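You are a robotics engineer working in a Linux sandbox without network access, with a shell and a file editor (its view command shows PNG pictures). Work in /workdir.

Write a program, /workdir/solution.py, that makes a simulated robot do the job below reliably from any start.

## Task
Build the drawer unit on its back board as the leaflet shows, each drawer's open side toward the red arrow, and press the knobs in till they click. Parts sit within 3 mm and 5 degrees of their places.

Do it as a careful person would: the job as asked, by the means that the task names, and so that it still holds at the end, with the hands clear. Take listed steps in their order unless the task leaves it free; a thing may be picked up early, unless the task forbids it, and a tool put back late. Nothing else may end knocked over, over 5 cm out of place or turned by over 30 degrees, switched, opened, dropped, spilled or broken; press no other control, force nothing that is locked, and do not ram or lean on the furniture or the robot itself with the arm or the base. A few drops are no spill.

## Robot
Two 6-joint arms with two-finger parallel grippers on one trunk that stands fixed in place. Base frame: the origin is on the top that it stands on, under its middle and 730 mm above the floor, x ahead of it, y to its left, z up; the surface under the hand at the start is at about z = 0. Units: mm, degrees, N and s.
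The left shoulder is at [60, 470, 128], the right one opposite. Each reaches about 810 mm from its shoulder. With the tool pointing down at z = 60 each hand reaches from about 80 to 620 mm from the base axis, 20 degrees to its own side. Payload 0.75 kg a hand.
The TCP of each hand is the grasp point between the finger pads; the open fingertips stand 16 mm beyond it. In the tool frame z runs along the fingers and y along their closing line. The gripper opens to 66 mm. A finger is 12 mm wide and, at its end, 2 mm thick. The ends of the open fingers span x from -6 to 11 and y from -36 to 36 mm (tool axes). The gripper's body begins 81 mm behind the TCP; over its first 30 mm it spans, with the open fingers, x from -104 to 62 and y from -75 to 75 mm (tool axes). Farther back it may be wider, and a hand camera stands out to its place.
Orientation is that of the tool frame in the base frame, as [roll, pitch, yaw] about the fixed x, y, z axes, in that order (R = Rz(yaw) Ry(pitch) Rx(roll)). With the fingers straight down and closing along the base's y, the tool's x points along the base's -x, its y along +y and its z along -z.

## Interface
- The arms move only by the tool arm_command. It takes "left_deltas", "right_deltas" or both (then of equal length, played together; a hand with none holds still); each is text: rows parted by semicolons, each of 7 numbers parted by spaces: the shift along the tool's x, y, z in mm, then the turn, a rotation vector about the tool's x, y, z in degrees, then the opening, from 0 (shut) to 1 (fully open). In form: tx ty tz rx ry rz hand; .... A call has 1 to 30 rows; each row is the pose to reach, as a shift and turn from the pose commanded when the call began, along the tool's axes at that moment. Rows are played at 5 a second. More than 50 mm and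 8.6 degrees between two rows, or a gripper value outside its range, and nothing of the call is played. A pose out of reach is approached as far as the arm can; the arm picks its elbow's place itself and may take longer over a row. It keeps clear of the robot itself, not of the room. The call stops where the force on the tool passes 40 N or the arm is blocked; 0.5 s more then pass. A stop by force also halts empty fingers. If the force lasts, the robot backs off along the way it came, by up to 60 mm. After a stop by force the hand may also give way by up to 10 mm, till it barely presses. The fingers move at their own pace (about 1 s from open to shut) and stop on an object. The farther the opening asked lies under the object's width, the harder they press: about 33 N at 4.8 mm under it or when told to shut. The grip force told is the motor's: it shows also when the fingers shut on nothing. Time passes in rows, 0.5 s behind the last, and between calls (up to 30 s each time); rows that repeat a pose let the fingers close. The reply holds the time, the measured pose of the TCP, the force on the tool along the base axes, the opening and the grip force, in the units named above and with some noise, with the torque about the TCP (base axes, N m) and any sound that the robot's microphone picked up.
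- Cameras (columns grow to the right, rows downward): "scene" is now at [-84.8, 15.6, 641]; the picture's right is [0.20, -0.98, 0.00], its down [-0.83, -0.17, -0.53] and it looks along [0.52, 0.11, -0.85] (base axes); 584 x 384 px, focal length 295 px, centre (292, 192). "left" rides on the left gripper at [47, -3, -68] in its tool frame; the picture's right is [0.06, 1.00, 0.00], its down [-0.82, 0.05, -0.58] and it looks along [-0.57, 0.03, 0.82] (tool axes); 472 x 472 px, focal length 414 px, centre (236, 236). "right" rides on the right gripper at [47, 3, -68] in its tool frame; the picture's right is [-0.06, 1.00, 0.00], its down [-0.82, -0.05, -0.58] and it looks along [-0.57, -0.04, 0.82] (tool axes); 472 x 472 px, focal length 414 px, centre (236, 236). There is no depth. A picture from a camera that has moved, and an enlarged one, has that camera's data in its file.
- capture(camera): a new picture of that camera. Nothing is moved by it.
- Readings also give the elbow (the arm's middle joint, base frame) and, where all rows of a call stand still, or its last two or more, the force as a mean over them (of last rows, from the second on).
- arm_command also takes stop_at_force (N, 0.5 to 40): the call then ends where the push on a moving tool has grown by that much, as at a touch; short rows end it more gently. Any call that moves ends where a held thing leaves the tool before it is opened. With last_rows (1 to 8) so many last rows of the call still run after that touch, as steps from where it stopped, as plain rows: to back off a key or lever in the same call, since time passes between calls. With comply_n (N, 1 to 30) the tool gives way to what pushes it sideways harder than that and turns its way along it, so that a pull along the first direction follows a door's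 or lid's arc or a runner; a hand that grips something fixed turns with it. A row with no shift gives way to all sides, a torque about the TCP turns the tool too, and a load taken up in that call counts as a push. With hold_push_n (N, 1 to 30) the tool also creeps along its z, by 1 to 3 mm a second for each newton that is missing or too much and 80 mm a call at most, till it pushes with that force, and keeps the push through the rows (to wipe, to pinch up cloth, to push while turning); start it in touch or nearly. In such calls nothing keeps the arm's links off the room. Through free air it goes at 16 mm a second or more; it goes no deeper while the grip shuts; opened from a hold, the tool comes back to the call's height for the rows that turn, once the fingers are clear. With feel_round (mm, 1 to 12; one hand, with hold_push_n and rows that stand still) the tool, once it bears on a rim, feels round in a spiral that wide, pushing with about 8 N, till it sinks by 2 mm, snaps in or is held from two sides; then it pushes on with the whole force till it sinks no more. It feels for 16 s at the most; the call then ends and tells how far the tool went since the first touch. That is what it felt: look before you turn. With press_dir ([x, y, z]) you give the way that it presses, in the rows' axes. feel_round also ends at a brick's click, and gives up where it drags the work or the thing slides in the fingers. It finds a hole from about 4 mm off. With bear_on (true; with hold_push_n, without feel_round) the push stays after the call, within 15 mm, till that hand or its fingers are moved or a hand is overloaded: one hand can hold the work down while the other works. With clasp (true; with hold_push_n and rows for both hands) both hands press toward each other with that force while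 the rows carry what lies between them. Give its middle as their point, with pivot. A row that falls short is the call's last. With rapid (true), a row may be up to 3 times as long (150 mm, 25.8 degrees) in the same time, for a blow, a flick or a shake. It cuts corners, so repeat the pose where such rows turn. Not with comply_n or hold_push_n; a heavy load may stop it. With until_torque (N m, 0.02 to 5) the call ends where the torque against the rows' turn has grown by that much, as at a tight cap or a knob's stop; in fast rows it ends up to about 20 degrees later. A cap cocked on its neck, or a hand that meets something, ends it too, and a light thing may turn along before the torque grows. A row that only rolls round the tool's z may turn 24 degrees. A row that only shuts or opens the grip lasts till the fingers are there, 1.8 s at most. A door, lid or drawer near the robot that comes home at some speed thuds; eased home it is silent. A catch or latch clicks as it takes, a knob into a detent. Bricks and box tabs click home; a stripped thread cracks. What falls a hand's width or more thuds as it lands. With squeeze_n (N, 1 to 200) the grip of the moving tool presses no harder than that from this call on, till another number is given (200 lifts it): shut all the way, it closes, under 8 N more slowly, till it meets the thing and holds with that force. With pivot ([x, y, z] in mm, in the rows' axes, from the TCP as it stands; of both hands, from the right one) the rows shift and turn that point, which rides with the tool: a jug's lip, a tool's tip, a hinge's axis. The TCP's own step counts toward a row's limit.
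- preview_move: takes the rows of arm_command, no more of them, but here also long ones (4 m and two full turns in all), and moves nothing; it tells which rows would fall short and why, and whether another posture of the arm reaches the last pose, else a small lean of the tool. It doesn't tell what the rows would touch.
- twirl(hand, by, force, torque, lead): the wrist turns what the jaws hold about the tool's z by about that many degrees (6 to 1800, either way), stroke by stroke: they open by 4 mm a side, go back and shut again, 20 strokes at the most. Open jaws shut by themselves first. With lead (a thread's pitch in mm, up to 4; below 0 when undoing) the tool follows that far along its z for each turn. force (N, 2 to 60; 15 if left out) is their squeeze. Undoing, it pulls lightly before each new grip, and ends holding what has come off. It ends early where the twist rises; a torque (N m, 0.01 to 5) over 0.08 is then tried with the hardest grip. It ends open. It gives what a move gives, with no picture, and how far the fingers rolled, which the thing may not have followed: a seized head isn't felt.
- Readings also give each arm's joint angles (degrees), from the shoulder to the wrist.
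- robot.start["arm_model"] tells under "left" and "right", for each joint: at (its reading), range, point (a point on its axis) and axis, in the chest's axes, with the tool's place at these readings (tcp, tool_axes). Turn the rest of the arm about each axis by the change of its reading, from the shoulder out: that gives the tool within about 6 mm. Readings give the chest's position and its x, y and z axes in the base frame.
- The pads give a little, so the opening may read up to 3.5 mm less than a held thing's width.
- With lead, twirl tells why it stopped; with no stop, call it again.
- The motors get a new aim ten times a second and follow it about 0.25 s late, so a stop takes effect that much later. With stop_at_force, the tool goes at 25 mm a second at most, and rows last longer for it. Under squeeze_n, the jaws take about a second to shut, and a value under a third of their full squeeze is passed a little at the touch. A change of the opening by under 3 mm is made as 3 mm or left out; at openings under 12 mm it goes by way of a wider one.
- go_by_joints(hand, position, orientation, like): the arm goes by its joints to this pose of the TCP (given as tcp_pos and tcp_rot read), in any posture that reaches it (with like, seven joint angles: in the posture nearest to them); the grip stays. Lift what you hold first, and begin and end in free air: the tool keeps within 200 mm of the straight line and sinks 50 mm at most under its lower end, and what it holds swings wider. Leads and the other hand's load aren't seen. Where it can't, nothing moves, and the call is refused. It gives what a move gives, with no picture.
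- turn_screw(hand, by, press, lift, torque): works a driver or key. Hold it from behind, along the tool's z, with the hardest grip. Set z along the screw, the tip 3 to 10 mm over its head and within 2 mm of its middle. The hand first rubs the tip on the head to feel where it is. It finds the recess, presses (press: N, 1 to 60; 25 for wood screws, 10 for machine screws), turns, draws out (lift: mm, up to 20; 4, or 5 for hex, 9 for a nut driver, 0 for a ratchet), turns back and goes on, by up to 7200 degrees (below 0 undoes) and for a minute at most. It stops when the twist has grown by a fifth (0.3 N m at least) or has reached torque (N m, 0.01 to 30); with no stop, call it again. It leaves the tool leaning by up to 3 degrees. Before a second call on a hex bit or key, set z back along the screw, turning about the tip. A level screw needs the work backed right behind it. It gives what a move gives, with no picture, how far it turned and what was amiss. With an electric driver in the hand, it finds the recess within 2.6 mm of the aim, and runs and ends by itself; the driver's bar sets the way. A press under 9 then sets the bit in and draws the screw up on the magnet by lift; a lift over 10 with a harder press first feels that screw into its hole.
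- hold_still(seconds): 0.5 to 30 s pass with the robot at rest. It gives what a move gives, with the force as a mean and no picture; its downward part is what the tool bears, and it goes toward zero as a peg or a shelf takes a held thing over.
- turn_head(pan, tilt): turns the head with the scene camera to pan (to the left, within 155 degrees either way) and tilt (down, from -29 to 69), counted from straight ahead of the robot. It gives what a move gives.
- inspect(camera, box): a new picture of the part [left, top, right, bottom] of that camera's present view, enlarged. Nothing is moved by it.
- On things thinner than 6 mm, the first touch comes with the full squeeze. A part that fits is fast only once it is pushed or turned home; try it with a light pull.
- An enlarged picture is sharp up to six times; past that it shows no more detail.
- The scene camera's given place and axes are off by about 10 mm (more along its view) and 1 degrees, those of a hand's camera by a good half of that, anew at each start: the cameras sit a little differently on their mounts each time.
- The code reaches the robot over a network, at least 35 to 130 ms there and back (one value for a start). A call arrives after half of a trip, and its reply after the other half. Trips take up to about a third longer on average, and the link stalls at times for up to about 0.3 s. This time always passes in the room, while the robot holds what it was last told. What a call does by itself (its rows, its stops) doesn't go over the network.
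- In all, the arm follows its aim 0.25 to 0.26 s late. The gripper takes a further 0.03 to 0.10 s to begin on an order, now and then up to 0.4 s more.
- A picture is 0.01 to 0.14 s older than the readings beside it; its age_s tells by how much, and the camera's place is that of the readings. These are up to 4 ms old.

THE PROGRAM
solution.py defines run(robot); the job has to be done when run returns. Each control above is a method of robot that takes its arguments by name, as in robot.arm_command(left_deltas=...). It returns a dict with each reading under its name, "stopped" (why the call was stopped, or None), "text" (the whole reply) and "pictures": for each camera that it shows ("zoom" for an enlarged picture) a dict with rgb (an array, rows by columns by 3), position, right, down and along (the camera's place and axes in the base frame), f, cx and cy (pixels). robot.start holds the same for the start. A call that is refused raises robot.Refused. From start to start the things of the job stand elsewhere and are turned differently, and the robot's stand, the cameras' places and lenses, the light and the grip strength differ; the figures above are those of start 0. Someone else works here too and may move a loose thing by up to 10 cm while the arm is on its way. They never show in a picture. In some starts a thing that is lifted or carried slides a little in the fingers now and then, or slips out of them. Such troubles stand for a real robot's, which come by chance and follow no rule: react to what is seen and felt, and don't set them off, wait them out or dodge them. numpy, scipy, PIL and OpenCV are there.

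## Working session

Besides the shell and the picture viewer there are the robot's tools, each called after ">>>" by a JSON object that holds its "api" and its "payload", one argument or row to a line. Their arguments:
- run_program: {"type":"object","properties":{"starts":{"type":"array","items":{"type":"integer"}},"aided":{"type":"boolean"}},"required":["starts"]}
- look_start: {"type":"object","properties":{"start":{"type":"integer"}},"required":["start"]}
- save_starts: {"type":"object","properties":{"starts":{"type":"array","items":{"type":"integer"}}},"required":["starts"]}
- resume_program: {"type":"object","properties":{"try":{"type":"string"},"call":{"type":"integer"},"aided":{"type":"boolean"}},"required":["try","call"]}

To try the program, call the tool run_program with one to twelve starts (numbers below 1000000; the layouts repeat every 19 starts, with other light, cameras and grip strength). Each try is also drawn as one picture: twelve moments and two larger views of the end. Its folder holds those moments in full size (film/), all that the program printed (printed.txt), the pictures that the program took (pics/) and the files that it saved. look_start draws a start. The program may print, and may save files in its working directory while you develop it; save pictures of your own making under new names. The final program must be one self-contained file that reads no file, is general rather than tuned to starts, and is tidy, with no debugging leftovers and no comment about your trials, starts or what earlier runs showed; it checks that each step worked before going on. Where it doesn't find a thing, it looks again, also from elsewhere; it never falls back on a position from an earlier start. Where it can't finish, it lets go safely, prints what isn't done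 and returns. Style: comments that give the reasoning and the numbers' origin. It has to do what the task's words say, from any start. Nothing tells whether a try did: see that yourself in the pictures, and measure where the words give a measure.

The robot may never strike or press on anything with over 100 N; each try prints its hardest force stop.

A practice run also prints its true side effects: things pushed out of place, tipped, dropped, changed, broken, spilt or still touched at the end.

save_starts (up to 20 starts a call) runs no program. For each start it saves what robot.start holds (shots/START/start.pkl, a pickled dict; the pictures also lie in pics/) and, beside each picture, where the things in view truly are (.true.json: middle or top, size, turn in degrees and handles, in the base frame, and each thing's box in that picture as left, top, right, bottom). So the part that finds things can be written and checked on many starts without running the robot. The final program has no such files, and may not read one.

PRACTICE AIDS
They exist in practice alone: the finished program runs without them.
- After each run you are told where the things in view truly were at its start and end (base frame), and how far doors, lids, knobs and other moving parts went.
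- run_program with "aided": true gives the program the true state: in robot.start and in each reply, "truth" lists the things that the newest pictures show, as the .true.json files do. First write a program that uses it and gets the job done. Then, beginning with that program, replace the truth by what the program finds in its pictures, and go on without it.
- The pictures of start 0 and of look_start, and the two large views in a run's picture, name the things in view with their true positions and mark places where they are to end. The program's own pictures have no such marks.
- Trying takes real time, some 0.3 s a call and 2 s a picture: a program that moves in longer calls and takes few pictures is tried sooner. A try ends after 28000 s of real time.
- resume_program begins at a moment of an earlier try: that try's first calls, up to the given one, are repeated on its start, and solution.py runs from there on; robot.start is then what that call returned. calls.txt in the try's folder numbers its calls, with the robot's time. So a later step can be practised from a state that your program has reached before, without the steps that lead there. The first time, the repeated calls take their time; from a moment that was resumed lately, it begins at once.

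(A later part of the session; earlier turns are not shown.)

```bash
cd /workdir; cat src/h_survey.py src/i_plan.py
```

```text
# ---------------------------------------------------------------- knowing what is where
def region(x, y, z):
    return np.array([[i, j, k] for i in x for j in y for k in z], float)


class Bench(Rig):
    """Finds the things on the table, and finds them again when they have been moved."""

    def __init__(self, robot):
        super().__init__(robot)
        self.unit, self.walls, self.done, self.todo = None, [], [], list(STEPS)
        self.lost = []                      # the parts that have got away, where they were last seen
        self.left_at = None                 # the arm and the place where the present step's part may have been let go

    def holder(self):
        return next((arm for arm in self.arms if arm.held), None)

    def named(self, name):
        return [thing for thing in self.things if thing.name == name]

    def nearest_arm(self, point):
        return min((arm for arm in self.arms if not arm.held), key=lambda arm: np.linalg.norm(point - arm.shoulder))

    def left_over(self, kind, colour=None):
        """How many parts of a kind are still to be taken up."""
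        return sum(step.kind is kind and colour in (None, step.colour) for step in self.todo[bool(self.holder() or self.left_at):])

    def missing(self, kind):
        return max(0, self.left_over(kind) - len(self.named(kind.name)))

    def prepare(self):
        self.robot.turn_head(pan=0, tilt=58)
        for arm in self.arms[::-1]:
            self.park(arm)
        self.scene = View(self.robot.capture(camera="scene")["pictures"]["scene"])
        self.find_back_board()
        self.find_fixtures()
        self.find_drawers()
        strip = self.named("strip")[0].T[:3, 3]
        drawers = np.mean([each.T[:3, 3] for each in self.named("drawer")] + [strip] * 3, axis=0)
        self.learn(self.right, [drawers + [0, 0, 30], strip + [0, -60, 0]])
        self.learn(self.left, [apply(self.unit.T, [0, 12, 0]), self.named("cross board")[0].T[:3, 3] + [40, 0, 50]])
        self.find_drawers()

    def find_back_board(self):
        """Finds the back board, and by its known size the scene camera's true height and lean."""
        for T in search(self.scene, BACK_BOARD, flat(290, 50, 0, BACK_THICK), (240, 380), np.arange(0, 360, 6), 7, count=3):
            view = self.scene_view(apply(T, BACK_BOARD.corners()), margin=12)
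            T = settle(view, BACK_BOARD, T, reaches=(16, 12, 8, 5))[1]
            fit = Fit([(view, BACK_BOARD, lambda x: (view.T @ from_step(x), T), ())], [10, 10, 20, 1.5, 1.5, 1.5],
                      (10, 7, 4, 2.5, 1.5))
            note('back board', fit.share, T[:2, 3], heading(T), fit.x)
            if fit.share > 0.75:
                self.scene.T = view.T @ from_step(fit.x)
                self.unit = Thing("unit", BACK_BOARD, T)
                self.things.append(self.unit)
                return
        raise Trouble("the back board isn't to be seen")

    def find_fixtures(self):
        for name, shape, T, reach in (("rack", RACK, shift(330, 330), (150, 270)),
                                      ("leaflet", LEAFLET, shift(520, 50) @ LEAFLET_LEAN, (90, 280)),
                                      ("tray", TRAY, shift(330, -420), (120, 220)),
                                      ("strip", STRIP, shift(330, -250), (120, 220))):
            poses = search(self.scene, shape, T, reach, np.arange(-9, 9.1, 1.5), 4, count=3, apart=15)
            share, T = best_of(self.scene, shape, poses)
            if share > 0.5 and name != "leaflet":
                share, T = settle(self.scene_view(apply(T, shape.corners()), margin=6), shape, T)
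            note(name, share, T[:2, 3], heading(T))
            if share > 0.5 and name == "rack":
                self.things += [Thing(name, RAILS, T)] + [Thing(*board, T @ place) for board, place in zip(RACK_ORDER, RACK_PLACES)]
            elif share > 0.5:
                self.things.append(Thing(name, shape, T))

    def look_from(self, arm, point, turned, height):
        """Brings a hand's camera over a point; gives whether there is room and reach for that."""
        tool = self.looking_at(arm, point, turned, height)
        q = arm.reach(tool)
        if q is None or arm.stretch(tool) > FULL_STRETCH - 10 or self.room(arm, q, FULL_OPENING) < 25:
            return False
        self.park(self.other(arm))
        arm.aim_opening = FULL_OPENING
        self.travel(arm, tool)
        return True

    def learn(self, arm, points):
        """Calibrates an arm: it looks at the first point from three sides, and once at each further one."""
        for point, wanted in zip(points, range(3, 9)):
            for turned in (0, 60, -60, 30, -30, 90, -90):
                if len(arm.sightings) < wanted and self.look_from(arm, point, turned, 200):
                    self.sight(arm)
        if len(arm.sightings) < 2:
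            raise Trouble("the %s hand's camera doesn't find the things" % arm.side)

    def still_there(self, thing):
        """Looks for a thing where it was; gives whether it was found."""
        view, others = self.scene_view(thing.corners, margin=8), self.besides(thing) + self.left.blinds + self.right.blinds
        share, T = max((settle(view, thing.shape, thing.T, others, reaches) for reaches in ((4, 2.5, 1.5), (10, 7, 4, 2.5, 1.5))),
                       key=lambda fit: fit[0])
        note('again', thing.name, share, to_step(inv(thing.T) @ T))
        if share > 0.7:
            thing.T = T
        return share > 0.7

    def find_unit(self):
        """Looks for the unit where it was, and up to 12 cm round there."""
        unit = self.unit
        if not self.still_there(unit):
            view = self.scene_view(unit.corners, margin=60)
            share, T = best_of(view, unit.shape, search(view, unit.shape, unit.T, (120, 120), np.arange(-60, 61, 4), 4, 3, 12))
            if share < 0.4:
                raise Trouble("the unit isn't to be seen")
            view = self.scene_view(apply(T, unit.shape.corners()), margin=8)
            unit.T = settle(view, unit.shape, T, self.besides(unit), (8, 5, 3, 1.5))[1]

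    def find_part(self, part):
        """Looks round where a board or a drawer was, from the head and from above; gives whether it was found."""
        for arm in self.arms:
            self.park(arm)
        point = part.corners.mean(0) * [1, 1, 0] + [0, 0, 30]
        views = [(self.scene_view(point + region((-170, 170), (-170, 170), (-30, 60))), self.left.blinds + self.right.blinds)]
        arm = self.nearest_arm(point)
        for turns in ((0, 30, -30), (70, -70, 110, -110)):
            if any(self.look_from(arm, point, turned, height) for height in (230, 180) for turned in turns):
                views.append((self.hand_view(arm), arm.blinds))
            T = find_fallen(views, part.shape, DRAWER_FALLS if part.shape is DRAWER else BOARD_FALLS, point, self.things)
            if T is not None:
                break
        else:
            return False
        part.T, part.fallen = T, part.shape is not DRAWER or lean(T) > 4 or abs(T[2, 3]) > 5
        if not part.fallen:
            part.T = flat(*T[:2, 3], heading(T))
            part.colour = shade(views[0][0], part, self.things + views[0][1]) or part.colour
        note('found', part.name, part.T[:3, 3], lean(T), part.colour)
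        self.things.append(part)
        return True

    def find_drawers(self):
        """While some are missing: the whole table, then its quarters, enlarged more, and then through the hands' cameras."""
        quarters = [(x, y) for x in ((-20, 310), (230, 570)) for y in ((-330, 30), (-50, 300))]
        for x, y in [((-20, 570), (-250, 250))] + quarters:
            if self.missing(DRAWERS):
                for arm in self.arms:
                    self.park(arm)
                view = self.scene_view(region(x, y, (0, 90)))
                self.things += find_drawers(view, list(self.things), self.missing(DRAWERS), self.scene_view)
        for point in region((150, 300, 450), (-170, 0, 170), [FRONT_TOP]):
            arm = self.nearest_arm(point)
            if self.missing(DRAWERS) and arm.sightings and any(self.look_from(arm, point, 0, height) for height in (260, 200)):
                view = self.hand_view(arm)
                self.things += find_drawers(view, self.things + arm.blinds, self.missing(DRAWERS), lambda points: view)
        # Where one colour is complete, those whose colour isn't clear have the other.
        for colour, rest in (("dark", "pale"), ("pale", "dark")):
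            if sum(each.colour == colour for each in self.named("drawer")) == self.left_over(DRAWERS, colour):
                for each in self.named("drawer"):
                    each.colour = each.colour or rest
        note('drawers', [(d.T[:2, 3].round(), round(heading(d.T)), d.colour) for d in self.named("drawer")])

    def find_knobs(self):
        """The scene camera shows where there is brass; a hand's camera, from near by, how each knob lies."""
        self.things = self.besides(*self.named("knob"))
        for arm in self.arms:
            self.park(arm)
        strip, points = self.named("strip")[0].T, []
        for corners in (apply(strip, region((-150, 190), (-120, 30), (0, 30))), region((40, 560), (-350, 400), (0, 30))):
            view = self.scene_view(corners)
            least = 60 * (view.f / 750) ** 2        # a quarter of a knob's head
            points += [view.on_level(middle, 15) for middle, _, _ in blobs(brass(cv2.GaussianBlur(view.rgb, (0, 0), 0.7)), least)]
        points = [(point, 90) for point in points if not any(inside(point, each, 3) for each in self.things if each.name in ("tray", "unit"))]
        # Then where the scene camera can't see them: behind the strip, and round where one has fallen.
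        points += [(point, 90) for point in apply(strip, [[x, -35, 15] for x in (-110, 0, 110)])]
        points += [(part.T[:3, 3] * [1, 1, 0] + [x, y, 15], 200) for part in self.lost if part.shape is KNOB
                   for x, y in ((0, 0), (110, 0), (-110, 0), (0, 110), (0, -110))]
        note('brass', [np.round(point[:2]).tolist() for point, _ in points])
        looked = []
        for point, height in points:
            if not self.missing(KNOBS):
                break
            if any(inside(point, each, 3) for each in self.named("knob")) or any(np.linalg.norm(point - each) < 25 for each in looked):
                continue
            looked.append(point)
            arm = self.nearest_arm(point)
            if any(self.look_from(arm, point, turned, height + more) for more in (0, 80) for turned in (0, 90, -90)):
                for knob in find_knobs(self.hand_view(arm), self.besides(*self.named("knob")), arm.blinds):
                    if not any(same_knob(knob.T, each.T) for each in self.named("knob")):
                        note('  knob', knob.T[:3, 3], knob.T[:3, 2], knob.share)
                        self.things.append(knob)

    def lose(self, thing):
        self.things = self.besides(thing)
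        self.lost.append(thing)

    def find_lost(self):
        self.lost = [part for part in self.lost
                     if part.shape is KNOB or self.missing(KINDS[part.name]) and not self.find_part(part)]
        for arm in self.arms:
            self.park(arm)

    def survey(self):
        """Looks at all that may have been moved. Knobs are looked for when they are needed."""
        for arm in self.arms:
            self.park(arm)
        self.find_unit()
        self.things = self.besides(*self.named("knob"))
        parts = [thing for thing in self.things if thing.name in KINDS]
        self.find_lost()        # first, since what has fallen may hide the others
        moved = [part for part in parts if not self.still_there(part)]
        for part in moved:
            self.lose(part)
        if moved:
            self.find_lost()
        self.find_drawers()


# ---------------------------------------------------------------- choosing the arm, the grip and the way
Way = namedtuple("Way", "cost arm thing T grip spot", defaults=[None] * 5)      # T: the thing's pose that the grip is for


# Where the wrist is, in the unit's frame, as the side boards, the cross boards and the short dividers enter.
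WORK_WRISTS = np.array([[s * x, t * y, z] for x, y, z in ((SIDE_X, 0, 270), (0, CROSS_Y, 350), (DIVIDER_X, 26, 350))
                        for s in (1, -1) for t in (1, -1)])


def cheapest(ways):
    return min(ways, key=lambda way: way[0])


def drawn_back(tool, by=48.0):
    return tool @ shift(z=-by)


class Planner(Bench):
    def __init__(self, robot):
        super().__init__(robot)
        self.mistrust = Counter()           # extra costs for the grips that have gone wrong

    def effort(self, arm, tools, opening):
        """How awkward the worst of some tool poses is: near the arm's limits, or near things. Infinite if one is impossible."""
        if not all(arm.in_range(tool) for tool in tools):
            return np.inf
        worst = 0.0
        for tool in tools:
            q = arm.reach(tool)
            awkward = np.inf if q is None else arm.awkwardness(q, tool)
            room = -1 if awkward == np.inf else self.room(arm, q, opening)
            if room < 1:
                return np.inf
            worst = max(worst, awkward + 4 * max(0, 5 - room))
        return worst

    def lifted(self, arm, shape, T, grip):
        """The tool pose that holds a thing over T, clear of all on the table; leant toward the arm if its reach needs it."""
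        top = max(thing.corners[:, 2].max() for thing in self.things if thing.name not in ("pole", "leaflet"))
        axis = unit(np.cross(UP, arm.shoulder - T[:3, 3]))
        for tilt in range(0, 26, 5):
            leant = pose(T[:3, 3], (turn(*axis * tilt) @ T)[:3, :3])
            tool = shift(z=max(0.0, top + 26 - apply(leant, shape.corners())[:, 2].min())) @ leant @ grip
            if arm.stretch(tool) < FULL_STRETCH - 20:
                break
        return tool

    def pick_effort(self, arm, kind, T, grip):
        """The effort to take a thing up at T, or to set it down there."""
        tool = T @ grip.aim
        effort = self.effort(arm, [tool, drawn_back(tool)], grip.opening)
        if effort == np.inf:
            return effort
        return max(effort, self.effort(arm, [self.lifted(arm, kind.shape, tool @ inv(grip.T), grip.T)], grip.width))

    def put_ways(self, arm, step, grip):
        """The effort, place, leading corner and height of letting go of each way to put in a part that is held so."""
        kind, ways = step.kind, [(np.inf, None, None, None)]
        for place in step.places:
            target, end = self.unit.T @ place, (np.inf, None)
            for drop in kind.drops:
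                last, cost = shift(z=drop) @ target @ grip.T, 0.7 * (drop - kind.drops[0])
                if cost < end[0]:
                    end = cheapest([end, (cost + self.effort(arm, [last, drawn_back(last)], grip.width + 8), drop)])
            for corner in kind.corners[:1 if kind is KNOBS else 4] if end[0] < np.inf else ():
                poses = [kind.step(target, corner, *row)[0] for phase in kind.entry for row in phase]
                if all(arm.in_range(T @ grip.T) for T in poses):
                    tools = [poses[0] @ grip.T, self.lifted(arm, kind.shape, poses[0], grip.T), shift(z=kind.rim) @ target @ grip.T]
                    # The end that is farther from the fingers leads best: it gives way and so doesn't wedge.
                    cost = 2 * (np.sign(corner[0]) * grip.T[0, 3] > 15)
                    # A drawer is drawn against a divider rather than against a side board, which would lean.
                    cost += 10 * (kind is DRAWERS and abs(apply(place, corner)[0]) > 2 * DIVIDER_X)
                    ways.append((end[0] + cost + self.effort(arm, tools, grip.width), place, corner, end[1]))
        return sorted(ways, key=lambda way: way[0])

    def best_grip(self, arm, kind, T, onward, limit=np.inf, grips=None):
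        """The cheapest way to take up a part at T, if any costs under the limit; onward(k) is the effort of the rest."""
        best, poses = Way(limit), kind.alike(T)
        for k, grip in enumerate(grips or kind.grips):
            cost = grip.cost + self.mistrust[arm.side, id(grip)]
            for each in poses:
                if cost < best.cost and lean(each @ grip.aim) > 95:
                    pick = cost + self.pick_effort(arm, kind, each, grip)
                    if pick < best.cost:
                        best = cheapest([best, Way(pick + onward(k), arm, None, each, grip)])
        return best

    def strain(self, T):
        """By how many mm the left wrist, upright over the places of a unit at T, is beyond its easy range."""
        arm = self.left
        wrists = apply(inv(arm.base) @ T, WORK_WRISTS) - arm.points[1]
        inward = np.radians(WAIST_LIMIT - 5 + arm.offsets[0])
        return max(0.0, -(wrists[:, :2] @ [np.sin(inward), np.cos(inward)]).min(), np.linalg.norm(wrists, axis=1).max() - 565)

    def better_place(self):
        """The way to draw the back board to where the left arm, which alone reaches the rack, can work all over it."""
        T, others, cloud = self.unit.T, self.besides(self.unit), BACK_BOARD.cloud()
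        room = min(20, clearance(apply(T, cloud), others) - 1)
        # A move that the task would not even call out of place, under 5 cm and 30 degrees, is preferred.
        moves = sorted((self.strain(slid(T, x, y, yaw)) + 0.15 * np.hypot(x, y) + 0.3 * abs(yaw) + 30 * (np.hypot(x, y) > 45), x, y, yaw)
                       for x in range(-120, 121, 10) for y in range(-120, 121, 10) for yaw in range(-24, 25, 8))
        for cost, *move in moves:
            if cost > self.strain(T) - 12:
                return Way(np.inf)
            if all(clearance(apply(slid(T, *np.multiply(move, part)), cloud), others) > min(room, 20 * part) for part in (1, 0.75, 0.5, 0.25)):
                spot, best = slid(T, *move), Way(np.inf)
                for arm, grip in ((arm, grip) for grip in BACK_GRIPS for arm in self.arms):
                    # The board follows best where it is drawn from in front, as a cart is.
                    cost = grip.cost - 10 * unit(spot[:2, 3] - T[:2, 3]) @ unit((T @ grip.T)[:2, 3] - T[:2, 3])
                    for self.unit.T in (T, spot) if cost < best.cost else ():
                        tool = self.unit.T @ grip.T
                        cost += self.effort(arm, [tool, drawn_back(tool)], grip.opening)
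                    self.unit.T = T
                    best = cheapest([best, Way(cost, arm, self.unit, T, grip, spot)])
                if best.arm:
                    return best
        return Way(np.inf)

    def spots(self, kind, rest, thing=None):
        """Ways to set a thing down on a free part of the table, those that both arms reach best first."""
        radius = np.ptp(apply(rest, kind.shape.corners()), axis=0)[:2].max() / 2 + 14
        disc = np.array([[r * np.cos(a), r * np.sin(a), 8] for a in np.arange(12) * np.pi / 6 for r in (radius, radius / 2)])
        spots = [np.array([x, y, 0]) for x in range(110, 480, 35) for y in range(-245, 260, 35)]
        # Within 230 mm of the base, a point midway between the arms needs their waists turned in too far.
        spots.sort(key=lambda spot: max(np.linalg.norm(spot - arm.shoulder) for arm in self.arms) + max(0, 230 - spot[0]) / 3)
        others = self.besides(thing)
        return [flat(*spot[:2], yaw) @ rest for spot in spots if clearance(spot + disc, others) > 15 for yaw in range(0, 360, 30)]

    def slots(self, kind):
        """The ways to put a board back in the rack."""
        rack = self.named("rack")[0].T
        slots = [rack @ place @ shift(x) @ turn(z=yaw) for (_, board), place in zip(RACK_ORDER, RACK_PLACES) for yaw in (0, 180)
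                 for x in (0, 46 - kind.half[0], kind.half[0] - 46) if board.corners()[:, 1].max() == kind.half[1]]
        return [slot for slot in slots if clearance(apply(slot, kind.shape.cloud()), self.besides(*self.named("rack"))) > 12]

    def free_spot(self, arm, kind, grip):
        """The effort and the pose to set down a thing that is held so."""
        best, grip = (np.inf, None), grip._replace(opening=min(grip.opening, grip.width + 12), cock=0)
        if not kind.rests:
            return cheapest([best] + [(self.pick_effort(arm, kind, slot, grip), slot) for slot in self.slots(kind) if lean(grip.T) > 85])
        for cost, rest in zip([0] + [60] * len(kind.rests), kind.rests):
            for count, spot in enumerate(self.spots(kind, rest) if lean(rest @ grip.T) > 115 and cost < best[0] else ()):
                if best[0] < cost + count / 12:         # the longer the search, the less it asks
                    break
                best = cheapest([best, (cost + self.pick_effort(arm, kind, spot, grip), spot)])
        return best

    def rescue(self, kind, thing):
        """The way to set a fallen thing on a free spot, which may be where it lies now."""
        @lru_cache(maxsize=None)
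        def spot(arm, k):
            self.things.remove(thing)
            found = self.free_spot(arm, kind, kind.rescues[k])
            self.things.append(thing)
            return found

        way = cheapest([self.best_grip(arm, kind, thing.T, lambda k: spot(arm, k)[0], grips=kind.rescues) for arm in self.arms])
        if way.arm:
            k = [grip is way.grip for grip in kind.rescues].index(True)
            way = way._replace(cost=way.cost + 100, thing=thing, spot=spot(way.arm, k)[1])
        return way

    def plan(self, step, things):
        """The cheapest way to bring one of the things to a step's place. With a spot, it is first set down there."""
        kind = step.kind

        @lru_cache(maxsize=None)
        def put(arm, k):
            return self.put_ways(arm, step, kind.grips[k])[0][0]

        def straight(T, limit):
            best = Way(limit)
            for arm in self.arms:
                best = cheapest([best, self.best_grip(arm, kind, T, lambda k: put(arm, k), best.cost)])
            return best

        # A fallen drawer's way round is sure only once it stands again.
        best, fallen = Way(np.inf), [thing for thing in things if thing.fallen]
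        things = [thing for thing in things if not (thing.fallen and kind is DRAWERS)]
        for thing in things:
            best = cheapest([best, straight(thing.T, best.cost)._replace(thing=thing)])
        # Setting a thing down on the way is worth it only where the straight way is very awkward.
        detour = 35
        if kind in (DRAWERS, KNOBS) and best.cost > detour:
            firsts = [self.best_grip(arm, kind, thing.T, lambda k: 0)._replace(thing=thing) for thing in things for arm in self.arms]
            for first in sorted(firsts, key=lambda way: way.cost):
                for count, spot in enumerate(self.spots(kind, kind.rests[0], first.thing) if detour + first.cost < best.cost else ()):
                    if best.cost < detour + first.cost + count / 12:        # the longer the search, the less it asks
                        break
                    later = straight(spot, best.cost - detour - first.cost)
                    if later.arm:
                        way = self.best_grip(first.arm, kind, first.thing.T, lambda k: detour + later.cost
                                             + self.pick_effort(first.arm, kind, spot, kind.grips[k]), best.cost)
                        best = cheapest([best, way._replace(thing=first.thing, spot=spot)])
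                if best.spot is not None:
                    break
        return best if best.arm else cheapest([best] + [self.rescue(kind, thing) for thing in fallen])

    def choose(self):
        """The way to do one of the steps of the kind that is due; that step becomes the first on the list."""
        kind, best, chosen = self.todo[0].kind, Way(np.inf), 0
        for k, step in enumerate(self.todo):
            if step.kind is kind and best.cost > 70:
                way = self.plan(step, [thing for thing in self.named(kind.name) if thing.colour == step.colour])
                if way.cost < best.cost:
                    best, chosen = way, k
        self.todo.insert(0, self.todo.pop(chosen))
        return best
```

```bash
cd /workdir; cat src/j_job.py src/z_run.py devrec.py exp.py exp_drop.py
```

```text
# ---------------------------------------------------------------- doing the job
UNIT_SLACK = (1.5, 1.5, 0, 0, 0, 0.6)       # the back board lies loose, and creeps a little under the work
WALL_SLACK = (0, 0, 0, 2.5, 0, 0)
KNOB_FORCES = (10, 14, 17)                  # with the joints' friction, 19 N read as 40 N, at which the robot stops
IN_PLACE = (1, 1, 4, 2, 2, 1)               # how far a part that has gone in may be from its seat


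class Job(Planner):
    # ---- taking and letting go
    def seize(self, kind, way):
        """Shuts the fingers on a thing; gives where it was in the tool's frame just before."""
        arm, thing, grip = way.arm, way.thing, way.grip
        thing.T, arm.aim_opening = way.T, grip.opening
        self.park(self.other(arm))
        self.travel(arm, drawn_back(thing.T @ grip.aim))
        if not self.measure(arm, [(thing, self.slack(kind, thing))], scene=False, trials=self.nudged(thing.T)):
            if thing is not self.unit:
                self.lose(thing)
            raise Trouble("a %s isn't where it was" % thing.name)
        tool = thing.T @ grip.aim
        self.move(arm, drawn_back(tool, 26), tool, pace=0.4)
        note('  at grip', to_step(inv(tool) @ arm.tool))
        if (inv(tool) @ arm.tool)[2, 3] < -5:
            self.mistrust[arm.side, id(grip)] += 15
            raise Trouble("the fingers landed on something")
        between = inv(arm.tool) @ thing.T
        self.grip(arm, 0)
        note('  width', arm.opening)
        self.taken = way
        if not self.holds(arm) and not (grip.cock and arm.opening > grip.width):        # askew, it turns fully only when lifted
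            self.mistrust[arm.side, id(grip)] += 15
            raise Trouble("the fingers didn't close on the %s" % thing.name)
        return between

    def take(self, kind, way):
        arm, thing, grip = way.arm, way.thing, way.grip
        between = inv(grip.T) @ grip.aim @ self.seize(kind, way)
        arm.held = Thing(thing.name, thing.shape, squared(between, grip), thing.colour)
        self.things.remove(thing)
        self.move(arm, shift(z=22) @ arm.tool, pace=0.3, settle=False)
        self.move(arm, self.lifted(arm, thing.shape, way.T @ grip.aim @ inv(grip.T), grip.T), pace=0.8)
        self.see_load(arm)

    def see_load(self, arm):
        if not self.holds(arm) or not self.measure(arm, scene=arm.held.shape is not KNOB):
            raise Trouble("the %s isn't in the hand as it should be" % arm.held.name)

    @staticmethod
    def slack(kind, thing):
        """How far a thing that waits may be from where it was last seen."""
        if kind is KNOBS:
            return (4, 4, 0, 0, 0, 0) if abs(thing.T[2, 2]) > 0.9 else (1.5, 5, 5, 10, 5, 0)
        if thing.fallen:
            return 4, 4, 4, 4, 4, 4
        return UNIT_SLACK if thing.name == "unit" else (8, 8, 0, 0, 0, 8) if kind is DRAWERS else (1.5, 1, 1, 1.5, 0, 0.5)

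    @staticmethod
    def nudged(T):
        return [slid(T, x, y, yaw) for x in range(-12, 13, 2) for y in range(-12, 13, 2) for yaw in range(-12, 13, 4)]

    def holds(self, arm):
        return -4 < arm.opening - self.taken.grip.width < 2        # the pads give by up to 3.5 mm

    def let_go(self, arm):
        self.grip(arm, min(self.taken.grip.width + 9, FULL_OPENING), rows=4)
        arm.held = None
        self.move(arm, drawn_back(arm.tool), pace=0.5)

    def set_down(self, arm, spot=None):
        """Sets the held part down on a spot; or on any free one, if the hold is not as that spot needs."""
        kind, held = KINDS[arm.held.name], arm.held
        grip = self.taken.grip._replace(T=inv(held.T), opening=min(self.taken.grip.width + 9, FULL_OPENING), cock=0)
        if spot is None or self.pick_effort(arm, kind, spot, grip) == np.inf:
            spot = self.free_spot(arm, kind, grip)[1]
        if spot is None:
            raise Trouble("there is no room to set the %s down" % kind.name)
        self.travel(arm, self.lifted(arm, kind.shape, spot, grip.T), settle=False)
        self.move(arm, shift(z=25 if kind.rests else 32) @ spot @ grip.T, pace=0.8)
        if kind.rests:
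            seen = self.measure(arm, scene=False)
            steps = [(shift(z=z) @ spot, [0, 0, -force], spot[:3, 3], rows) for z, force, rows in ((4, 0, 5), (0, 1.5, 4), (0, 1.5, 2))]
        else:
            seen = self.measure(arm, [(self.named("rack")[0], (0,) * 6)])
            steps = [kind.step(spot, kind.corners[0] * [0, 1, 0], *row) for row in slot_entry(kind.half[1], kind.rim)]
        self.press(arm, [(T @ inv(held.T), *rest) for T, *rest in steps])
        note('  set down', seen, to_step(inv(spot) @ arm.load.T))
        miss = arm.load.T[:3, 3] - spot[:3, 3]
        if miss[2] > (6 if seen else 12):
            raise Trouble("something is in the way where the %s was to be set down" % kind.name)
        self.let_go(arm)
        thing = Thing(kind.name, kind.shape, shift(*miss[:2] * bool(kind.rests)) @ spot, held.colour)
        self.things.append(thing)
        if self.taken.thing.fallen and kind is DRAWERS or not seen:
            self.lose(thing)
            self.survey()

    def draw_near(self):
        """Draws the back board to a better place, if the arm has trouble reaching it."""
        for _ in range(3):
            way = self.better_place()
            note('draw', self.strain(self.unit.T), way.cost, way.arm and (way.arm.side, to_step(inv(way.T) @ way.spot), way.grip.width, way.grip.T[:3, 3]))
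            if not way.arm:
                return
            self.seize(None, way)
            self.move(way.arm, way.spot @ inv(self.unit.T) @ way.arm.tool, pace=0.15)
            self.unit.T = way.spot
            self.let_go(way.arm)
            self.survey()

    def fetch(self):
        """Takes up a part that is due, so that it can go in from that grip."""
        kind = self.todo[0].kind
        for _ in range(5):
            if kind is KNOBS and not self.named("knob"):
                self.find_knobs()
            way = self.choose()
            note('plan', kind.name, self.todo[0].colour, way.cost, way.arm and (way.arm.side, way.thing.T[:3, 3], round(180 - lean(way.T @ way.grip.T)),
                 way.grip.width, way.spot is not None and way.spot[:3, 3]), 't', self.robot.t, 'call', self.robot.n)
            if not way.arm:
                raise Trouble("no %s is %s" % (kind.name, "within reach" if self.named(kind.name) else "to be seen"))
            self.take(kind, way)
            if way.spot is None:
                return
            self.set_down(way.arm, way.spot)
        raise Trouble("the %s can't be brought within reach" % kind.name)

    # ---- putting a part in
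    def offset(self, arm, place):
        """The held part's pose as seen from its seat."""
        return inv(self.unit.T @ place) @ arm.load.T

    def play(self, arm, kind, place, corner, rows):
        """Takes the held part through some entry rows and looks where it has got to."""
        steps = [kind.step(self.unit.T @ place, corner, *row) for row in rows]
        self.press(arm, [(T @ inv(arm.held.T), *rest) for T, *rest in steps])
        note('  played', to_step(self.offset(arm, place)), arm.force)
        self.check(arm, pressed=True)
        note('  off', to_step(self.offset(arm, place)))
        return self.offset(arm, place)

    def measure_unit(self, arm, *more, **options):
        return self.measure(arm, [(self.unit, UNIT_SLACK), *((wall, WALL_SLACK) for wall in self.walls), *more], **options)

    def check(self, arm, pressed=False):
        if not self.holds(arm) or not self.measure_unit(arm, pressed=pressed):
            raise Trouble("the unit or the held part isn't where it should be")

    def withdraw(self, arm, kind, place):
        """Draws the held part out, and back over where it was taken: from there the scene camera sees it and the unit."""
        self.move(arm, shift(z=max(0.0, kind.rim - self.offset(arm, place)[2, 3]) + 10) @ arm.tool, pace=0.25, settle=False)
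        self.move(arm, self.lifted(arm, kind.shape, arm.load.T, inv(arm.held.T)), pace=0.7, settle=False)
        self.travel(arm, self.lifted(arm, kind.shape, self.taken.T, self.taken.grip.T))
        self.see_load(arm)

    def insert(self, arm, step):
        kind, place, corner = step.kind, None, None
        for attempt in range(6):
            if kind in (CROSSES, LONGS):
                self.straighten()
            ways = [way for way in self.put_ways(arm, step, self.taken.grip._replace(T=inv(arm.held.T))) if way[0] < np.inf]
            note('insert', kind.name, [(round(way[0]), way[3]) for way in ways][:4], 't', self.robot.t)
            if not ways:
                raise Trouble("the %s can't be brought to its place" % kind.name)
            # Each corner leads twice; the second try makes up for what went wrong in the first.
            ways = [way for way in ways if way[1] is place] or [way for way in ways if way[1] is ways[0][1]]
            if attempt % 2 == 0:
                ways, nudges = [way for way in ways if way[2] is not corner] or ways, np.zeros(len(kind.entry))
            else:
                ways = [way for way in ways if way[2] is corner] or ways
            _, place, corner, drop = ways[0]

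            def first():
                return kind.step(self.unit.T @ place, corner, *kind.entry[0][0])[0]

            self.travel(arm, self.lifted(arm, kind.shape, first(), inv(arm.held.T)))
            self.check(arm)
            if np.linalg.norm(arm.load.T[:3, 3] - first()[:3, 3]) > 18:
                self.move(arm, shift(z=8) @ first() @ inv(arm.held.T), pace=0.6)
                self.check(arm)
            self.left_at, self.clicked = (arm, place), False
            for phase, rows in enumerate(kind.entry):
                offset = self.play(arm, kind, place, corner, [(along + nudges[phase], *rest) for along, *rest in rows])
                fault = kind.fault(phase, offset, corner)
                nudges[phase] += fault
                if fault:
                    note('  FAULT', phase, float(fault))
                    break
            if not fault and kind is KNOBS:
                self.bear_down(arm, arm.tool, arm.load.T[:3, 3], KNOB_FORCES[:2])
            if not fault and (kind is KNOBS or self.lower(arm, kind, place, corner, drop)):
                self.let_go(arm)
                return
            self.withdraw(arm, kind, place)
            self.left_at = None
        raise Trouble("the %s doesn't go in" % kind.name)

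    def lower(self, arm, kind, place, corner, drop):
        """Lowers a part that has entered; gives whether it went all the way."""
        end, catches, sweeps = kind.rim - 9, 0, 0
        for goal in (*kind.pauses, drop):
            while kind.height(self.offset(arm, place)) > goal + 2.3:
                step = to_step(self.offset(arm, place))
                height, caught = step[2], kind.height(self.offset(arm, place)) > end + 3
                astray = kind in (CROSSES, LONGS) and (not sweeps or self.beside_notch(place, step))
                catches, sweeps = catches + (caught and not astray), sweeps + astray
                if catches > 3 or sweeps > 3:
                    return False
                if not astray:
                    # The walls hold the part in line more finely than a picture shows: where it is now, it is right.
                    # Only the side boards don't, since they give way.
                    step *= [kind in (CROSSES, LONGS), 0, 1] + [height > kind.rim - 20] * 3
                    arm.held.T = inv(arm.tool) @ self.unit.T @ place @ from_step(step)
                rows = [kind.level(height + 1.5 * caught, (0, 0, 0), 2)]
                if astray:
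                    # Swung slowly to and fro, an end that rubs on a side board beside its notch drops into it.
                    end, swing = height - (10 if sweeps == 1 else 3), 1.5 + sweeps
                    rows += [(-0.4 * step[0] * np.sign(corner[0]), trail / 2, h - kind.rim, 0, 0, trail, (0, 0, 0), 0, count)
                             for h, trail, count in zip(np.linspace(height, end, 5), (0, swing, -swing, swing / 2), (2, 4, 8, 6))]
                elif caught or goal > 0 and height < goal + 11:
                    # On a ledge the load soon holds the part fast. So there it sinks by only a millimetre while it is
                    # pushed once round in a circle.
                    end = max(goal, height - 5) if caught else goal
                    rows += [kind.level(h, (1.1 * np.cos(2 * np.pi * h), 1.1 * np.sin(2 * np.pi * h), 0))
                             for h in np.arange(height + 1.5 * caught, end + 1, -1 / 8)]
                else:
                    end = goal      # the last 12 mm go slowly, since that is where a board meets its groove's rim
                    rows += [kind.level(goal + 12, (0, 0, 0), int((height - goal) / 8))] * int(height > goal + 16)
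                self.play(arm, kind, place, corner, rows + [kind.level(end, (0, 0, -0.5 - 2 * (end == 0)), count) for count in (4, 2)])
        return True

    def beside_notch(self, place, step):
        """Whether an end of the held part reaches less than a fifth of the 3.5 mm into its notch."""
        along = step[0] * place[0, 0] * np.array([1, -1])
        depths = 3.5 + along - np.radians([wall.lean for wall in self.walls]) * (step[2] + place[2, 3] + GROOVE_DEPTH)
        note('  depths', depths, [round(float(wall.lean), 1) for wall in self.walls])
        return depths.min() < 0.7

    # ---- seeing that it is home
    def over(self, point):
        """The arm and the tool pose to press on a point: leant a little, so that one known corner of the fingers bears."""
        ways = []
        for arm in self.arms:
            x, y, _ = point - arm.shoulder
            for tilt, turned in ((tilt, turned) for tilt in (8, 16, 24, 32, 40) for turned in (0, 60, -60, 110, -110)):
                tool = flat(*point[:2], np.degrees(np.arctan2(y, x)) + turned, point[2]) @ turn(y=-tilt) @ DOWN @ shift(*-FRONT_TIP)
                cost = 0.3 * tilt + 0.05 * abs(turned) + 0.02 * np.linalg.norm(point - arm.tool[:3, 3])
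                ways.append((cost + self.effort(arm, [shift(z=h) @ tool for h in (5, 50)], 0), arm, tool))
        effort, arm, tool = cheapest(ways)
        if effort == np.inf:
            raise Trouble("no hand can press there")
        self.park(self.other(arm))
        return arm, tool

    def bear_down(self, arm, tool, point, forces):
        """Presses down with one force after the other, until something clicks."""
        steps = [(tool, [0, 0, -force], point, rows) for force in forces for rows in (4, 2)]
        for k in range(0, len(steps), 2):
            if not self.clicked:
                self.press(arm, steps[k:k + 2])
                note('  pressed', steps[k][1], arm.tool[:3, 3] - tool[:3, 3], arm.force, self.clicked)
        self.send(arm, [arm.aim_for(arm.q)] * 3)

    def push(self, point, forces):
        """Presses with the shut fingertips on a point of the unit's frame, harder and harder until something clicks."""
        arm, tool = self.over(apply(self.unit.T, point))
        tool = inv(self.unit.T) @ tool
        arm.aim_opening = 0
        self.travel(arm, shift(z=25) @ self.unit.T @ tool)
        if not self.measure_unit(arm):
            raise Trouble("the unit isn't where it should be")
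        tool, point = self.unit.T @ tool, apply(self.unit.T, point)
        self.press(arm, [(shift(z=4) @ tool, [0, 0, 0], point, 5), (tool, [0, 0, -2], point, 4)])
        self.bear_down(arm, tool, point, forces)
        self.move(arm, shift(z=40) @ tool, pace=0.5)
        return arm

    def seat(self, step):
        """Looks at the part that was let go in its place, and presses it home if it isn't."""
        kind, (arm, place) = step.kind, self.left_at
        top = kind.top + (kind is KNOBS)
        for attempt in range(4):
            part = Thing(kind.name, kind.shape, self.unit.T @ place)
            if np.linalg.norm(arm.tool[:3, 3] - apply(part.T, [0, 0, top])) > 110:
                arm, tool = self.over(apply(part.T, [0, 0, top]))
                self.travel(arm, shift(z=50) @ tool)
            trials = [shift(z=z) @ part.T for z in np.arange(0, kind.rim, 1.5)]
            found = self.measure_unit(arm, (part, IN_PLACE), trials=trials)
            offset = inv(self.unit.T @ place) @ part.T
            note('  seat', found, to_step(offset), self.clicked)
            if not found or np.linalg.norm(offset[:2, 3]) > 3:
                self.left_at = None
                self.lose(Thing(kind.name, kind.shape, self.unit.T @ place, step.colour))
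                raise Trouble("the %s isn't in its place" % kind.name)
            if kind.height(offset) < 2.5 and (kind is not KNOBS or self.clicked):
                if kind is SIDES:
                    self.walls.append(Wall(self.unit, place))
                    self.things.append(self.walls[-1])
                else:
                    self.unit.shape = Shape().add(self.unit.shape).add(kind.shape, place)
                self.done.append(self.todo.pop(0))
                self.left_at = None
                return
            arm = self.push(apply(place, [0, 0, top + max(0, offset[2, 3])]), KNOB_FORCES if kind is KNOBS else (3, 6))
        raise Trouble("the %s doesn't go home" % kind.name)

    def leans(self):
        """Looks by how much each side board leans outward."""
        view = self.scene_view(np.concatenate([each.corners for each in [self.unit] + self.walls]), margin=8)
        blinds = self.left.blinds + self.right.blinds + [arm.load for arm in self.arms if arm.held]
        for wall in self.walls:
            wall.lean = find_lean(view, wall, self.besides(wall) + blinds)
        return np.array([wall.lean for wall in self.walls])

    def straighten(self):
        """Pushes upright each side board that leans; pushed over by more than 4 degrees, one wedges in its groove.

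        It is pushed at its upper edge by the face of the board in the hand, or else by the side of the shut fingers.
        """
        for _ in range(4):
            leans, holder = self.leans(), self.holder()
            worst = abs(leans).argmax()
            if abs(leans[worst]) < 2:
                return
            seat, out, ways = self.walls[worst].seat, -np.sign(leans[worst]), []
            if holder:
                half, tools = holder.held.shape.corners()[:, 1].max(), [turn(z=yaw) @ inv(holder.held.T) for yaw in (0, 180)]
            else:
                half, tools = 7.5, [grip.T for grip in grips((0, 0, 0), 0, 0, 0, TILTS)]        # a finger, 12 mm behind its end
            for arm, tool, x in product([holder] if holder else self.arms, tools, (0, 35, -35)):
                near, far = (seat @ shift(x, out * (6 + half + gap), 83 - 12) @ tool for gap in (0, 6 + 1.5 * abs(leans[worst])))
                cost = self.effort(arm, [far, shift(z=40) @ far], arm.opening * bool(holder)) + 0.4 * (180 - lean(far)) + 0.1 * abs(x)
                if cost < np.inf and arm.in_range(near) and self.room(arm, arm.reach(far), 0, arm.held) > 2:
                    ways.append((cost, arm, near, far))
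            if not ways:
                break
            _, arm, near, far = cheapest(ways)
            note('straighten', leans, arm.side)
            self.park(self.other(arm))
            arm.aim_opening = 0
            self.travel(arm, shift(z=40) @ far)
            self.measure_unit(arm)
            self.move(arm, far, pace=0.4)
            # Once a cross board is in, there is something to push against.
            force = -out * seat[:3, 1] * (1.0 if len(self.done) > 2 else 0.0)
            self.press(arm, [(near, force, apply(near, PAD), rows) for rows in (7, 3)])
            self.move(arm, far, shift(z=40) @ far, pace=0.4)
            self.park(arm)
        raise Trouble("a side board doesn't stay upright")

    # ---- the whole
    def recover(self):
        """After a trouble: frees the hands, takes them out of the way and looks at everything afresh."""
        for arm in self.arms:
            if arm.held and not self.holds(arm):
                if not self.left_at:
                    self.lose(arm.load)
                arm.held = None
            if arm.held:
                self.left_at = None
                if arm.load.corners[:, 2].min() < 130 and arm.tool[2, 3] < 200:
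                    self.move(arm, self.lifted(arm, arm.held.shape, arm.load.T, inv(arm.held.T)), pace=0.3)
            elif arm.tool[2, 3] < 150:
                self.grip(arm, min(arm.opening + 9, FULL_OPENING), rows=4)
                self.move(arm, drawn_back(arm.tool), pace=0.4)
        self.survey()

    def next_step(self, troubles):
        """Puts in the part that is due, going on from wherever the last trouble left it."""
        arm = self.holder()
        if arm and (troubles > 1 or self.taken.spot is not None):       # it goes better with a fresh hold
            self.mistrust[arm.side, id(self.taken.grip)] += 15
            self.set_down(arm)
        if not self.left_at:
            if not self.holder():
                if not self.done:
                    self.draw_near()
                self.fetch()
            self.insert(self.holder(), self.todo[0])
        self.seat(self.todo[0])

    def persist(self, action):
        """Tries an action until it works, seven times at the most."""
        for troubles in range(7):
            try:
                if troubles:
                    self.recover()
                return action(troubles)
            except Trouble as trouble:
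                note('TROUBLE', trouble, 't', self.robot.t, 'call', self.robot.n)
                last = trouble
        raise last

    def finish(self, troubles):
        for arm in self.arms:
            self.park(arm)
        self.find_unit()
        self.straighten()

    def give_up(self):
        """Sets down what is held and takes the hands away."""
        self.recover()
        if self.holder():
            self.set_down(self.holder())
        for arm in self.arms:
            self.park(arm)


def run(robot):
    job = Job(robot)
    try:
        job.prepare()
        while job.todo:
            job.persist(job.next_step)
        job.persist(job.finish)
        print("The drawer unit is built.")
    except Trouble as trouble:
        left = Counter(step.kind.name for step in job.todo)
        print("Not finished, since %s. Not put in: %s." % (trouble, ", ".join("%d x %s" % (n, name) for name, n in left.items()) or "nothing"))
        try:
            job.give_up()
        except Trouble as trouble:
            print("The hands could not be cleared, since %s." % trouble)


# ---- development only
import pickle, time, os, traceback
np.set_printoptions(suppress=True, linewidth=170, precision=2)
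class Rec:
    def __init__(s, robot):
        s.r = robot; s.start = robot.start; s.Refused = robot.Refused; s.log = []; s.n = 0; s.t = robot.start.get('t', 0); s.truth = robot.start.get('truth')
    def __getattr__(s, name):
        f = getattr(s.__dict__['r'], name)
        def g(**k):
            s.n += 1
            r = f(**k); s.t = r.get('t', s.t)
            if r.get('truth'): s.truth = r['truth']
            s.log.append((s.n, name, k, {a: b for a, b in r.items() if a != 'pictures'}))
            return r
        return g
    def save(s): pickle.dump(s.log, open('calls.pkl', 'wb')); pickle.dump(dict(s.start), open('start.pkl', 'wb'))
def truth_things(robot):
    t = robot.truth
    if isinstance(t, dict): t = t.get('things', t.get('scene'))
    return t
import sys, types
def _register():
    if __name__ not in sys.modules or not hasattr(sys.modules[__name__], 'Rig'):
        m = types.ModuleType(__name__); m.__dict__.update(globals()); sys.modules[__name__] = m
def checkpoint(robot, name, state):
    _register(); names = {id(v): k for k, v in globals().items() if isinstance(v, (Shape, Kind))}
    class P(pickle.Pickler):
        def persistent_id(s, o):
            if isinstance(o, Rec): return 'robot'
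            return names.get(id(o))
        def reducer_override(s, o):
            if isinstance(o, View):
                d = dict(o.__dict__); d['maps'] = {}; d['rgb'] = d['rgb'].astype(np.uint8)
                return (_mkview, (d,))
            return NotImplemented
    with open('ck_%03d_%s.pkl' % (robot.n + getattr(robot, 'n0', 0) if False else robot.n, name), 'wb') as f: P(f).dump(state)
    note('checkpoint', name, 'after call', robot.n, 't', robot.t)
def _mkview(d):
    v = View.__new__(View); v.__dict__.update(d); v.rgb = v.rgb.astype(np.float32); return v
def restore(robot, path):
    class U(pickle.Unpickler):
        def persistent_load(s, k): return robot if k == 'robot' else globals()[k]
        def find_class(s, m, n): return globals()[n] if n in globals() and not m.startswith(('numpy', 'builtins', 'scipy')) else super().find_class(m, n)
    robot.n = int(os.path.basename(path).split('_')[1])
    return U(open(path, 'rb')).load()
def upgrade(job):
    """Brings a checkpoint of run 023 up to date."""
    if not hasattr(job, 'walls'):
        job.walls = [Wall(job.unit, p) for k, p in job.done[:2]]; job.things += job.walls
        job.unit.shape = Shape().add(BACK_BOARD)
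        for k, p in job.done[2:]: job.unit.shape.add(k.shape, p)
    return job
def run(robot):
    robot = Rec(robot); t0 = time.time()
    try: go(robot)
    except Exception as e: note(traceback.format_exc()); print(repr(e))
    robot.save(); print('real %.0f sim %.0f calls %d' % (time.time() - t0, robot.t, robot.n))
def note(*a):
    with open('notes.txt', 'a') as f: print(*[('%.2f' % x if isinstance(x, float) else x) for x in a], file=f)
def go(robot):
    job=Job(robot); job.prepare(); checkpoint(robot,'ready',job); rest(robot,job)
def rest(robot,job):
    try:
        while job.todo:
            job.persist(job.next_step); checkpoint(robot,'s%d'%(len(job.done)-1),job)
        job.persist(job.finish)
        print('ALL DONE')
    except Trouble as e:
        print('FAILED',e); job.give_up()
def go(robot):
    job=Job(robot); job.prepare(); checkpoint(robot,'ready',job); rest(robot,job)
DROP={'side board':0.6,'cross board':0.6,'long divider':0.6,'short divider':0.6,'drawer':0.35,'knob':0.35}
def rest(robot,job):
    rng=np.random.default_rng(); tried=set(); see=Job.see_load
    def see_load(self,arm):
        n=len(self.done)
        if n not in tried:
            tried.add(n)
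            if rng.random()<DROP[arm.held.name]:
                note('DROP',arm.held.name,arm.load.T[:3,3],'call',robot.n)
                self.grip(arm,self.taken.grip.width+3,rows=3); self.grip(arm,0)
        see(self,arm)
    Job.see_load=see_load
    rec=Job.recover
    def recover(self):
        rec(self); checkpoint(robot,'r',self)
    Job.recover=recover
    try:
        while job.todo:
            job.persist(job.next_step); checkpoint(robot,'s%d'%(len(job.done)-1),job)
        job.persist(job.finish)
        print('ALL DONE')
    except Trouble as e:
        print('FAILED',e); job.give_up()
```

```bash
cd /workdir; cat t11.py cases.py ck.py ed.py; cat dg.py | head -60; ls runs | tail -20
```

```text
from ck import *
import tw
quiet(); tw.note=lambda *a:None
def report(name,job,thing):
    kind=KINDS[thing.name]; step=[s for s in STEPS if s.kind is kind][0]; t=time.time()
    way=job.plan(step,[thing]); rack=job.named('rack')[0].T
    print(name,thing.name[:5],apply(inv(rack)@thing.T,[0,0,40]).round(),(inv(rack)@thing.T)[:3,2].round(2),(inv(rack)@thing.T)[:3,0].round(2),
      way.arm and (way.arm.side,round(way.cost),'cock',way.grip.cock,'lean',round(180-lean(way.T@way.grip.aim)),way.grip.T[:3,3].round(),way.spot is not None and (inv(rack)@way.spot)[:2,3].round()),'%.1fs'%(time.time()-t),flush=True)
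    return way
if __name__=='__main__':
  out=pickle.load(open('tmp/board_drops.pkl','rb'))
  for name,kn,T in out:
    if T is None: continue
    s,d=name.split('/'); f=glob.glob('runs/022_start%s/ck_*_%s.pkl'%(s,d))[0]
    job,k,T0,at,v,hv,truth=restore(type('R',(),{})(),f)
    job.walls=[]; job.mistrust=Counter()
    thing=Thing(kn,KINDS[kn].shape,T,fallen=True); job.things.append(thing)
    report(name,job,thing)
from ck import *
import re
def truth_at(log,n):
    t=[r['truth'] for m,_,_,r in log if m<=n and r.get('truth')][-1]
    return t
def cases(run):
    """After each drop: the world before the drop (less the part), the views of the first search, the truth."""
    out=[]
    for folder in sorted(glob.glob('runs/%03d_start*'%run)):
        notes=open(folder+'/notes.txt').read(); cks=sorted((int(os.path.basename(f).split('_')[1]),f) for f in glob.glob(folder+'/ck_*'))
        for m in re.finditer(r'DROP (.*?) \[(.*?)\] call (\d+)',notes):
            name,at,n=m.group(1),np.array(m.group(2).split(),float),int(m.group(3))
            if name=='knob': continue
            r=Replay(folder); r.t=0; job=restore(r,[f for k,f in cks if k<=n][-1])
            if job.holder(): continue
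            try: part=min(job.named(name),key=lambda t:np.linalg.norm(t.T[:2,3]-at[:2]))
            except ValueError: continue
            job.things.remove(part)
            after=restore(r,[f for k,f in cks if k>n][0]); job.unit.T=after.unit.T
            k=[i for i,c in enumerate(r.log) if c[0]>n+2 and c[1]=='capture'][0]
            j=[i for i in range(k) if r.log[i][1]=='inspect'][-1]
            def pic(i): r.k=i; r.p=sum(c[1] in('capture','inspect') for c in r.log[:i])
            def read(i):
                for a in job.arms: a.read([c[3] for c in r.log[:i] if c[1]=='arm_command'][-1]); a.trim=a.base
            read(j); pic(j); sv=job.scene_view(region((0,1),(0,1),(0,1))); b0=job.left.blinds+job.right.blinds
            read(k); pic(k); arm=job.left if r.log[k][2]['camera']=='left' else job.right; hv=job.hand_view(arm)
            word=name.split()[0]; tr=[t for t in truth_at(r.log,r.log[k][0])+truth_at(r.log,r.log[j][0]) if word in t['name']]
            tr=max(tr,key=lambda t:min([np.linalg.norm(t['centre']-o.corners.mean(0)) for o in job.things]+[np.linalg.norm(t['centre']-apply(job.unit.T@s.places[0],[0,0,40])) for s in job.done if isinstance(s,Step)]) ,default=None)
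            out.append(dict(name='%s:%d'%(folder[14:],n),job=job,part=part,at=at,views=[sv,hv],blinds=[b0,arm.blinds],truth=tr))
    return out
if __name__=='__main__':
    quiet()
    for c in cases(24):
        part=c['part']; t=time.time()
        if part.shape is DRAWER: continue
        T=find_fallen(c['views'],part.shape,[turn(x=a) for a in range(-90,91,15)],13,c['at'],c['job'].things,c['blinds'])
        tr=c['truth']; b=c['job'].left.base
        print(c['name'],part.name,tr and (apply(b,tr['centre']).round(),tr['yaw'],tr['tilt']),T is not None and (apply(T,[0,0,KINDS[part.name].top/2]).round(),round(heading(T)),round(lean(T))),'%.0fs'%(time.time()-t),flush=True)
from dv import *
_n=note
exec(open('/workdir/devrec.py').read().split("def run(robot)")[0])
note=_n
def load(run,name):
    f=[f for f in glob.glob(run+'/ck_*_%s.pkl'%name)][0]
    r=Replay(run); r.t=0
    job=restore(r,f); r.k=[i for i,c in enumerate(r.log) if c[0]>r.n][0] if r.log[-1][0]>r.n else len(r.log)
    r.p=sum(c[1] in('capture','inspect') for c in r.log[:r.k])
    return job
def replay(run,ck,step,maxn=999):
    """Replays a step; gives the list of (call, views, things) for each measure."""
    job=load(run,ck); out=[]; views=[]
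    hv,sv,me=job.hand_view,job.scene_view,job.measure
    job.hand_view=lambda a:(views.append(hv(a)),views[-1])[1]
    job.scene_view=lambda *a,**k:(views.append(sv(*a,**k)),views[-1])[1]
    def measure(arm,loose=(),**k):
        views.clear(); r=me(arm,loose,**k); views[0].T=arm.tool@arm.mount
        out.append((job.robot.log[job.robot.k-1][0],list(views),[Thing(t.name,t.shape,t.T) for t,_ in loose]+([arm.load] if arm.held else []),arm.blinds))
        if len(out)>=maxn: raise KeyboardInterrupt
        return r
    job.measure=measure; job.robot.n=0
    try: job.do(STEPS[step])
    except (KeyboardInterrupt,Trouble,AssertionError,IndexError) as e: print(repr(e))
    return job,out
def show(items,cols=3,size=620):
    ims=[]
    for v,things,blinds in items:
        ims.append(overlay(v,things,size/max(v.size),blinds))
    sheet(ims,cols)
def quiet():
    global note
    note=lambda *a:None
import dv
def quiet(): dv.note=lambda *a:None
def sub(f,a,b,n=1):
    s=open('/workdir/src/'+f).read(); assert s.count(a)>=1,(f,a); open('/workdir/src/'+f,'w').write(s.replace(a,b) if n==0 else s.replace(a,b,n))
def between(f,a,b,new):
    """Replaces from a up to (not including) b."""
    s=open('/workdir/src/'+f).read(); i=s.index(a); j=s.index(b,i) if b else len(s); open('/workdir/src/'+f,'w').write(s[:i]+new+s[j:])
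import sys,re,glob
# dg.py run [starts]: one-line-per-step digest
for f in sorted(glob.glob('runs/%03d_start*/notes.txt'%int(sys.argv[1]))):
    s=f.split('start')[1].split('/')[0]
    if len(sys.argv)>2 and s not in sys.argv[2:]: continue
    out='== '+s; last=None; rep=0
    for l in open(f):
        if l.startswith('plan'):
            m=re.match(r"plan (\w+).*? (inf|[\d.]+) (None|\('(\w).*?\]\), (\d+), ([\d.]+), (False|array))",l)
            out+=' | %s%s'%({'side':'S','cross':'C','long':'L','short':'Sh','drawer':'D','knob':'K'}[m.group(1)], ':none' if m.group(3)=='None' else '(%s%s%s)'%(m.group(4),m.group(5) if m.group(5)!='0' else '','>' if m.group(7)=='array' else ''))
        elif l.startswith('DROP'): out+=' DROP'
        elif l.startswith('found'): out+=' found(%s)'%l.split()[-2][:3]
        elif l.startswith('insert'): out+=' i'
        elif l.startswith('  FAULT'): out+='F%s%s'%(l.split()[1],'+' if float(l.split()[2])>0 else '-')
        elif l.startswith('  played'): out+='.'
        elif l.startswith('  pressed'): out+='p' if 'False' in l else 'P'
        elif l.startswith('straighten'): out+=' STR'+re.sub(r'\s+',' ',l[10:]).rstrip()
        elif l.startswith('draw ') and 'inf' not in l: out+=' draw'
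        elif l.startswith('TROUBLE'):
            t=re.sub(r' t [\d.]+ call \d+','',l[8:].strip())[:75]
            out+=' !!' if t==last else '\n   T[%s @%s]'%(t,l.split()[-1]); last=t
        elif l.startswith('checkpoint'): last=None
        elif l.startswith(('Traceback','ValueError','TypeError','IndexError','AttributeError','KeyError')): out+=' '+l.strip()[:80]*(not l.startswith('Traceback'))
    print(out)
022_start15
022_start2
022_start26
022_start33
022_start37
022_start5
023_start20
023_start26
023_start33
023_start42
023_start44
023_start46
023_start47
023_start48
024_start1
024_start3
024_start33
024_start4
024_start44
024_start6
```

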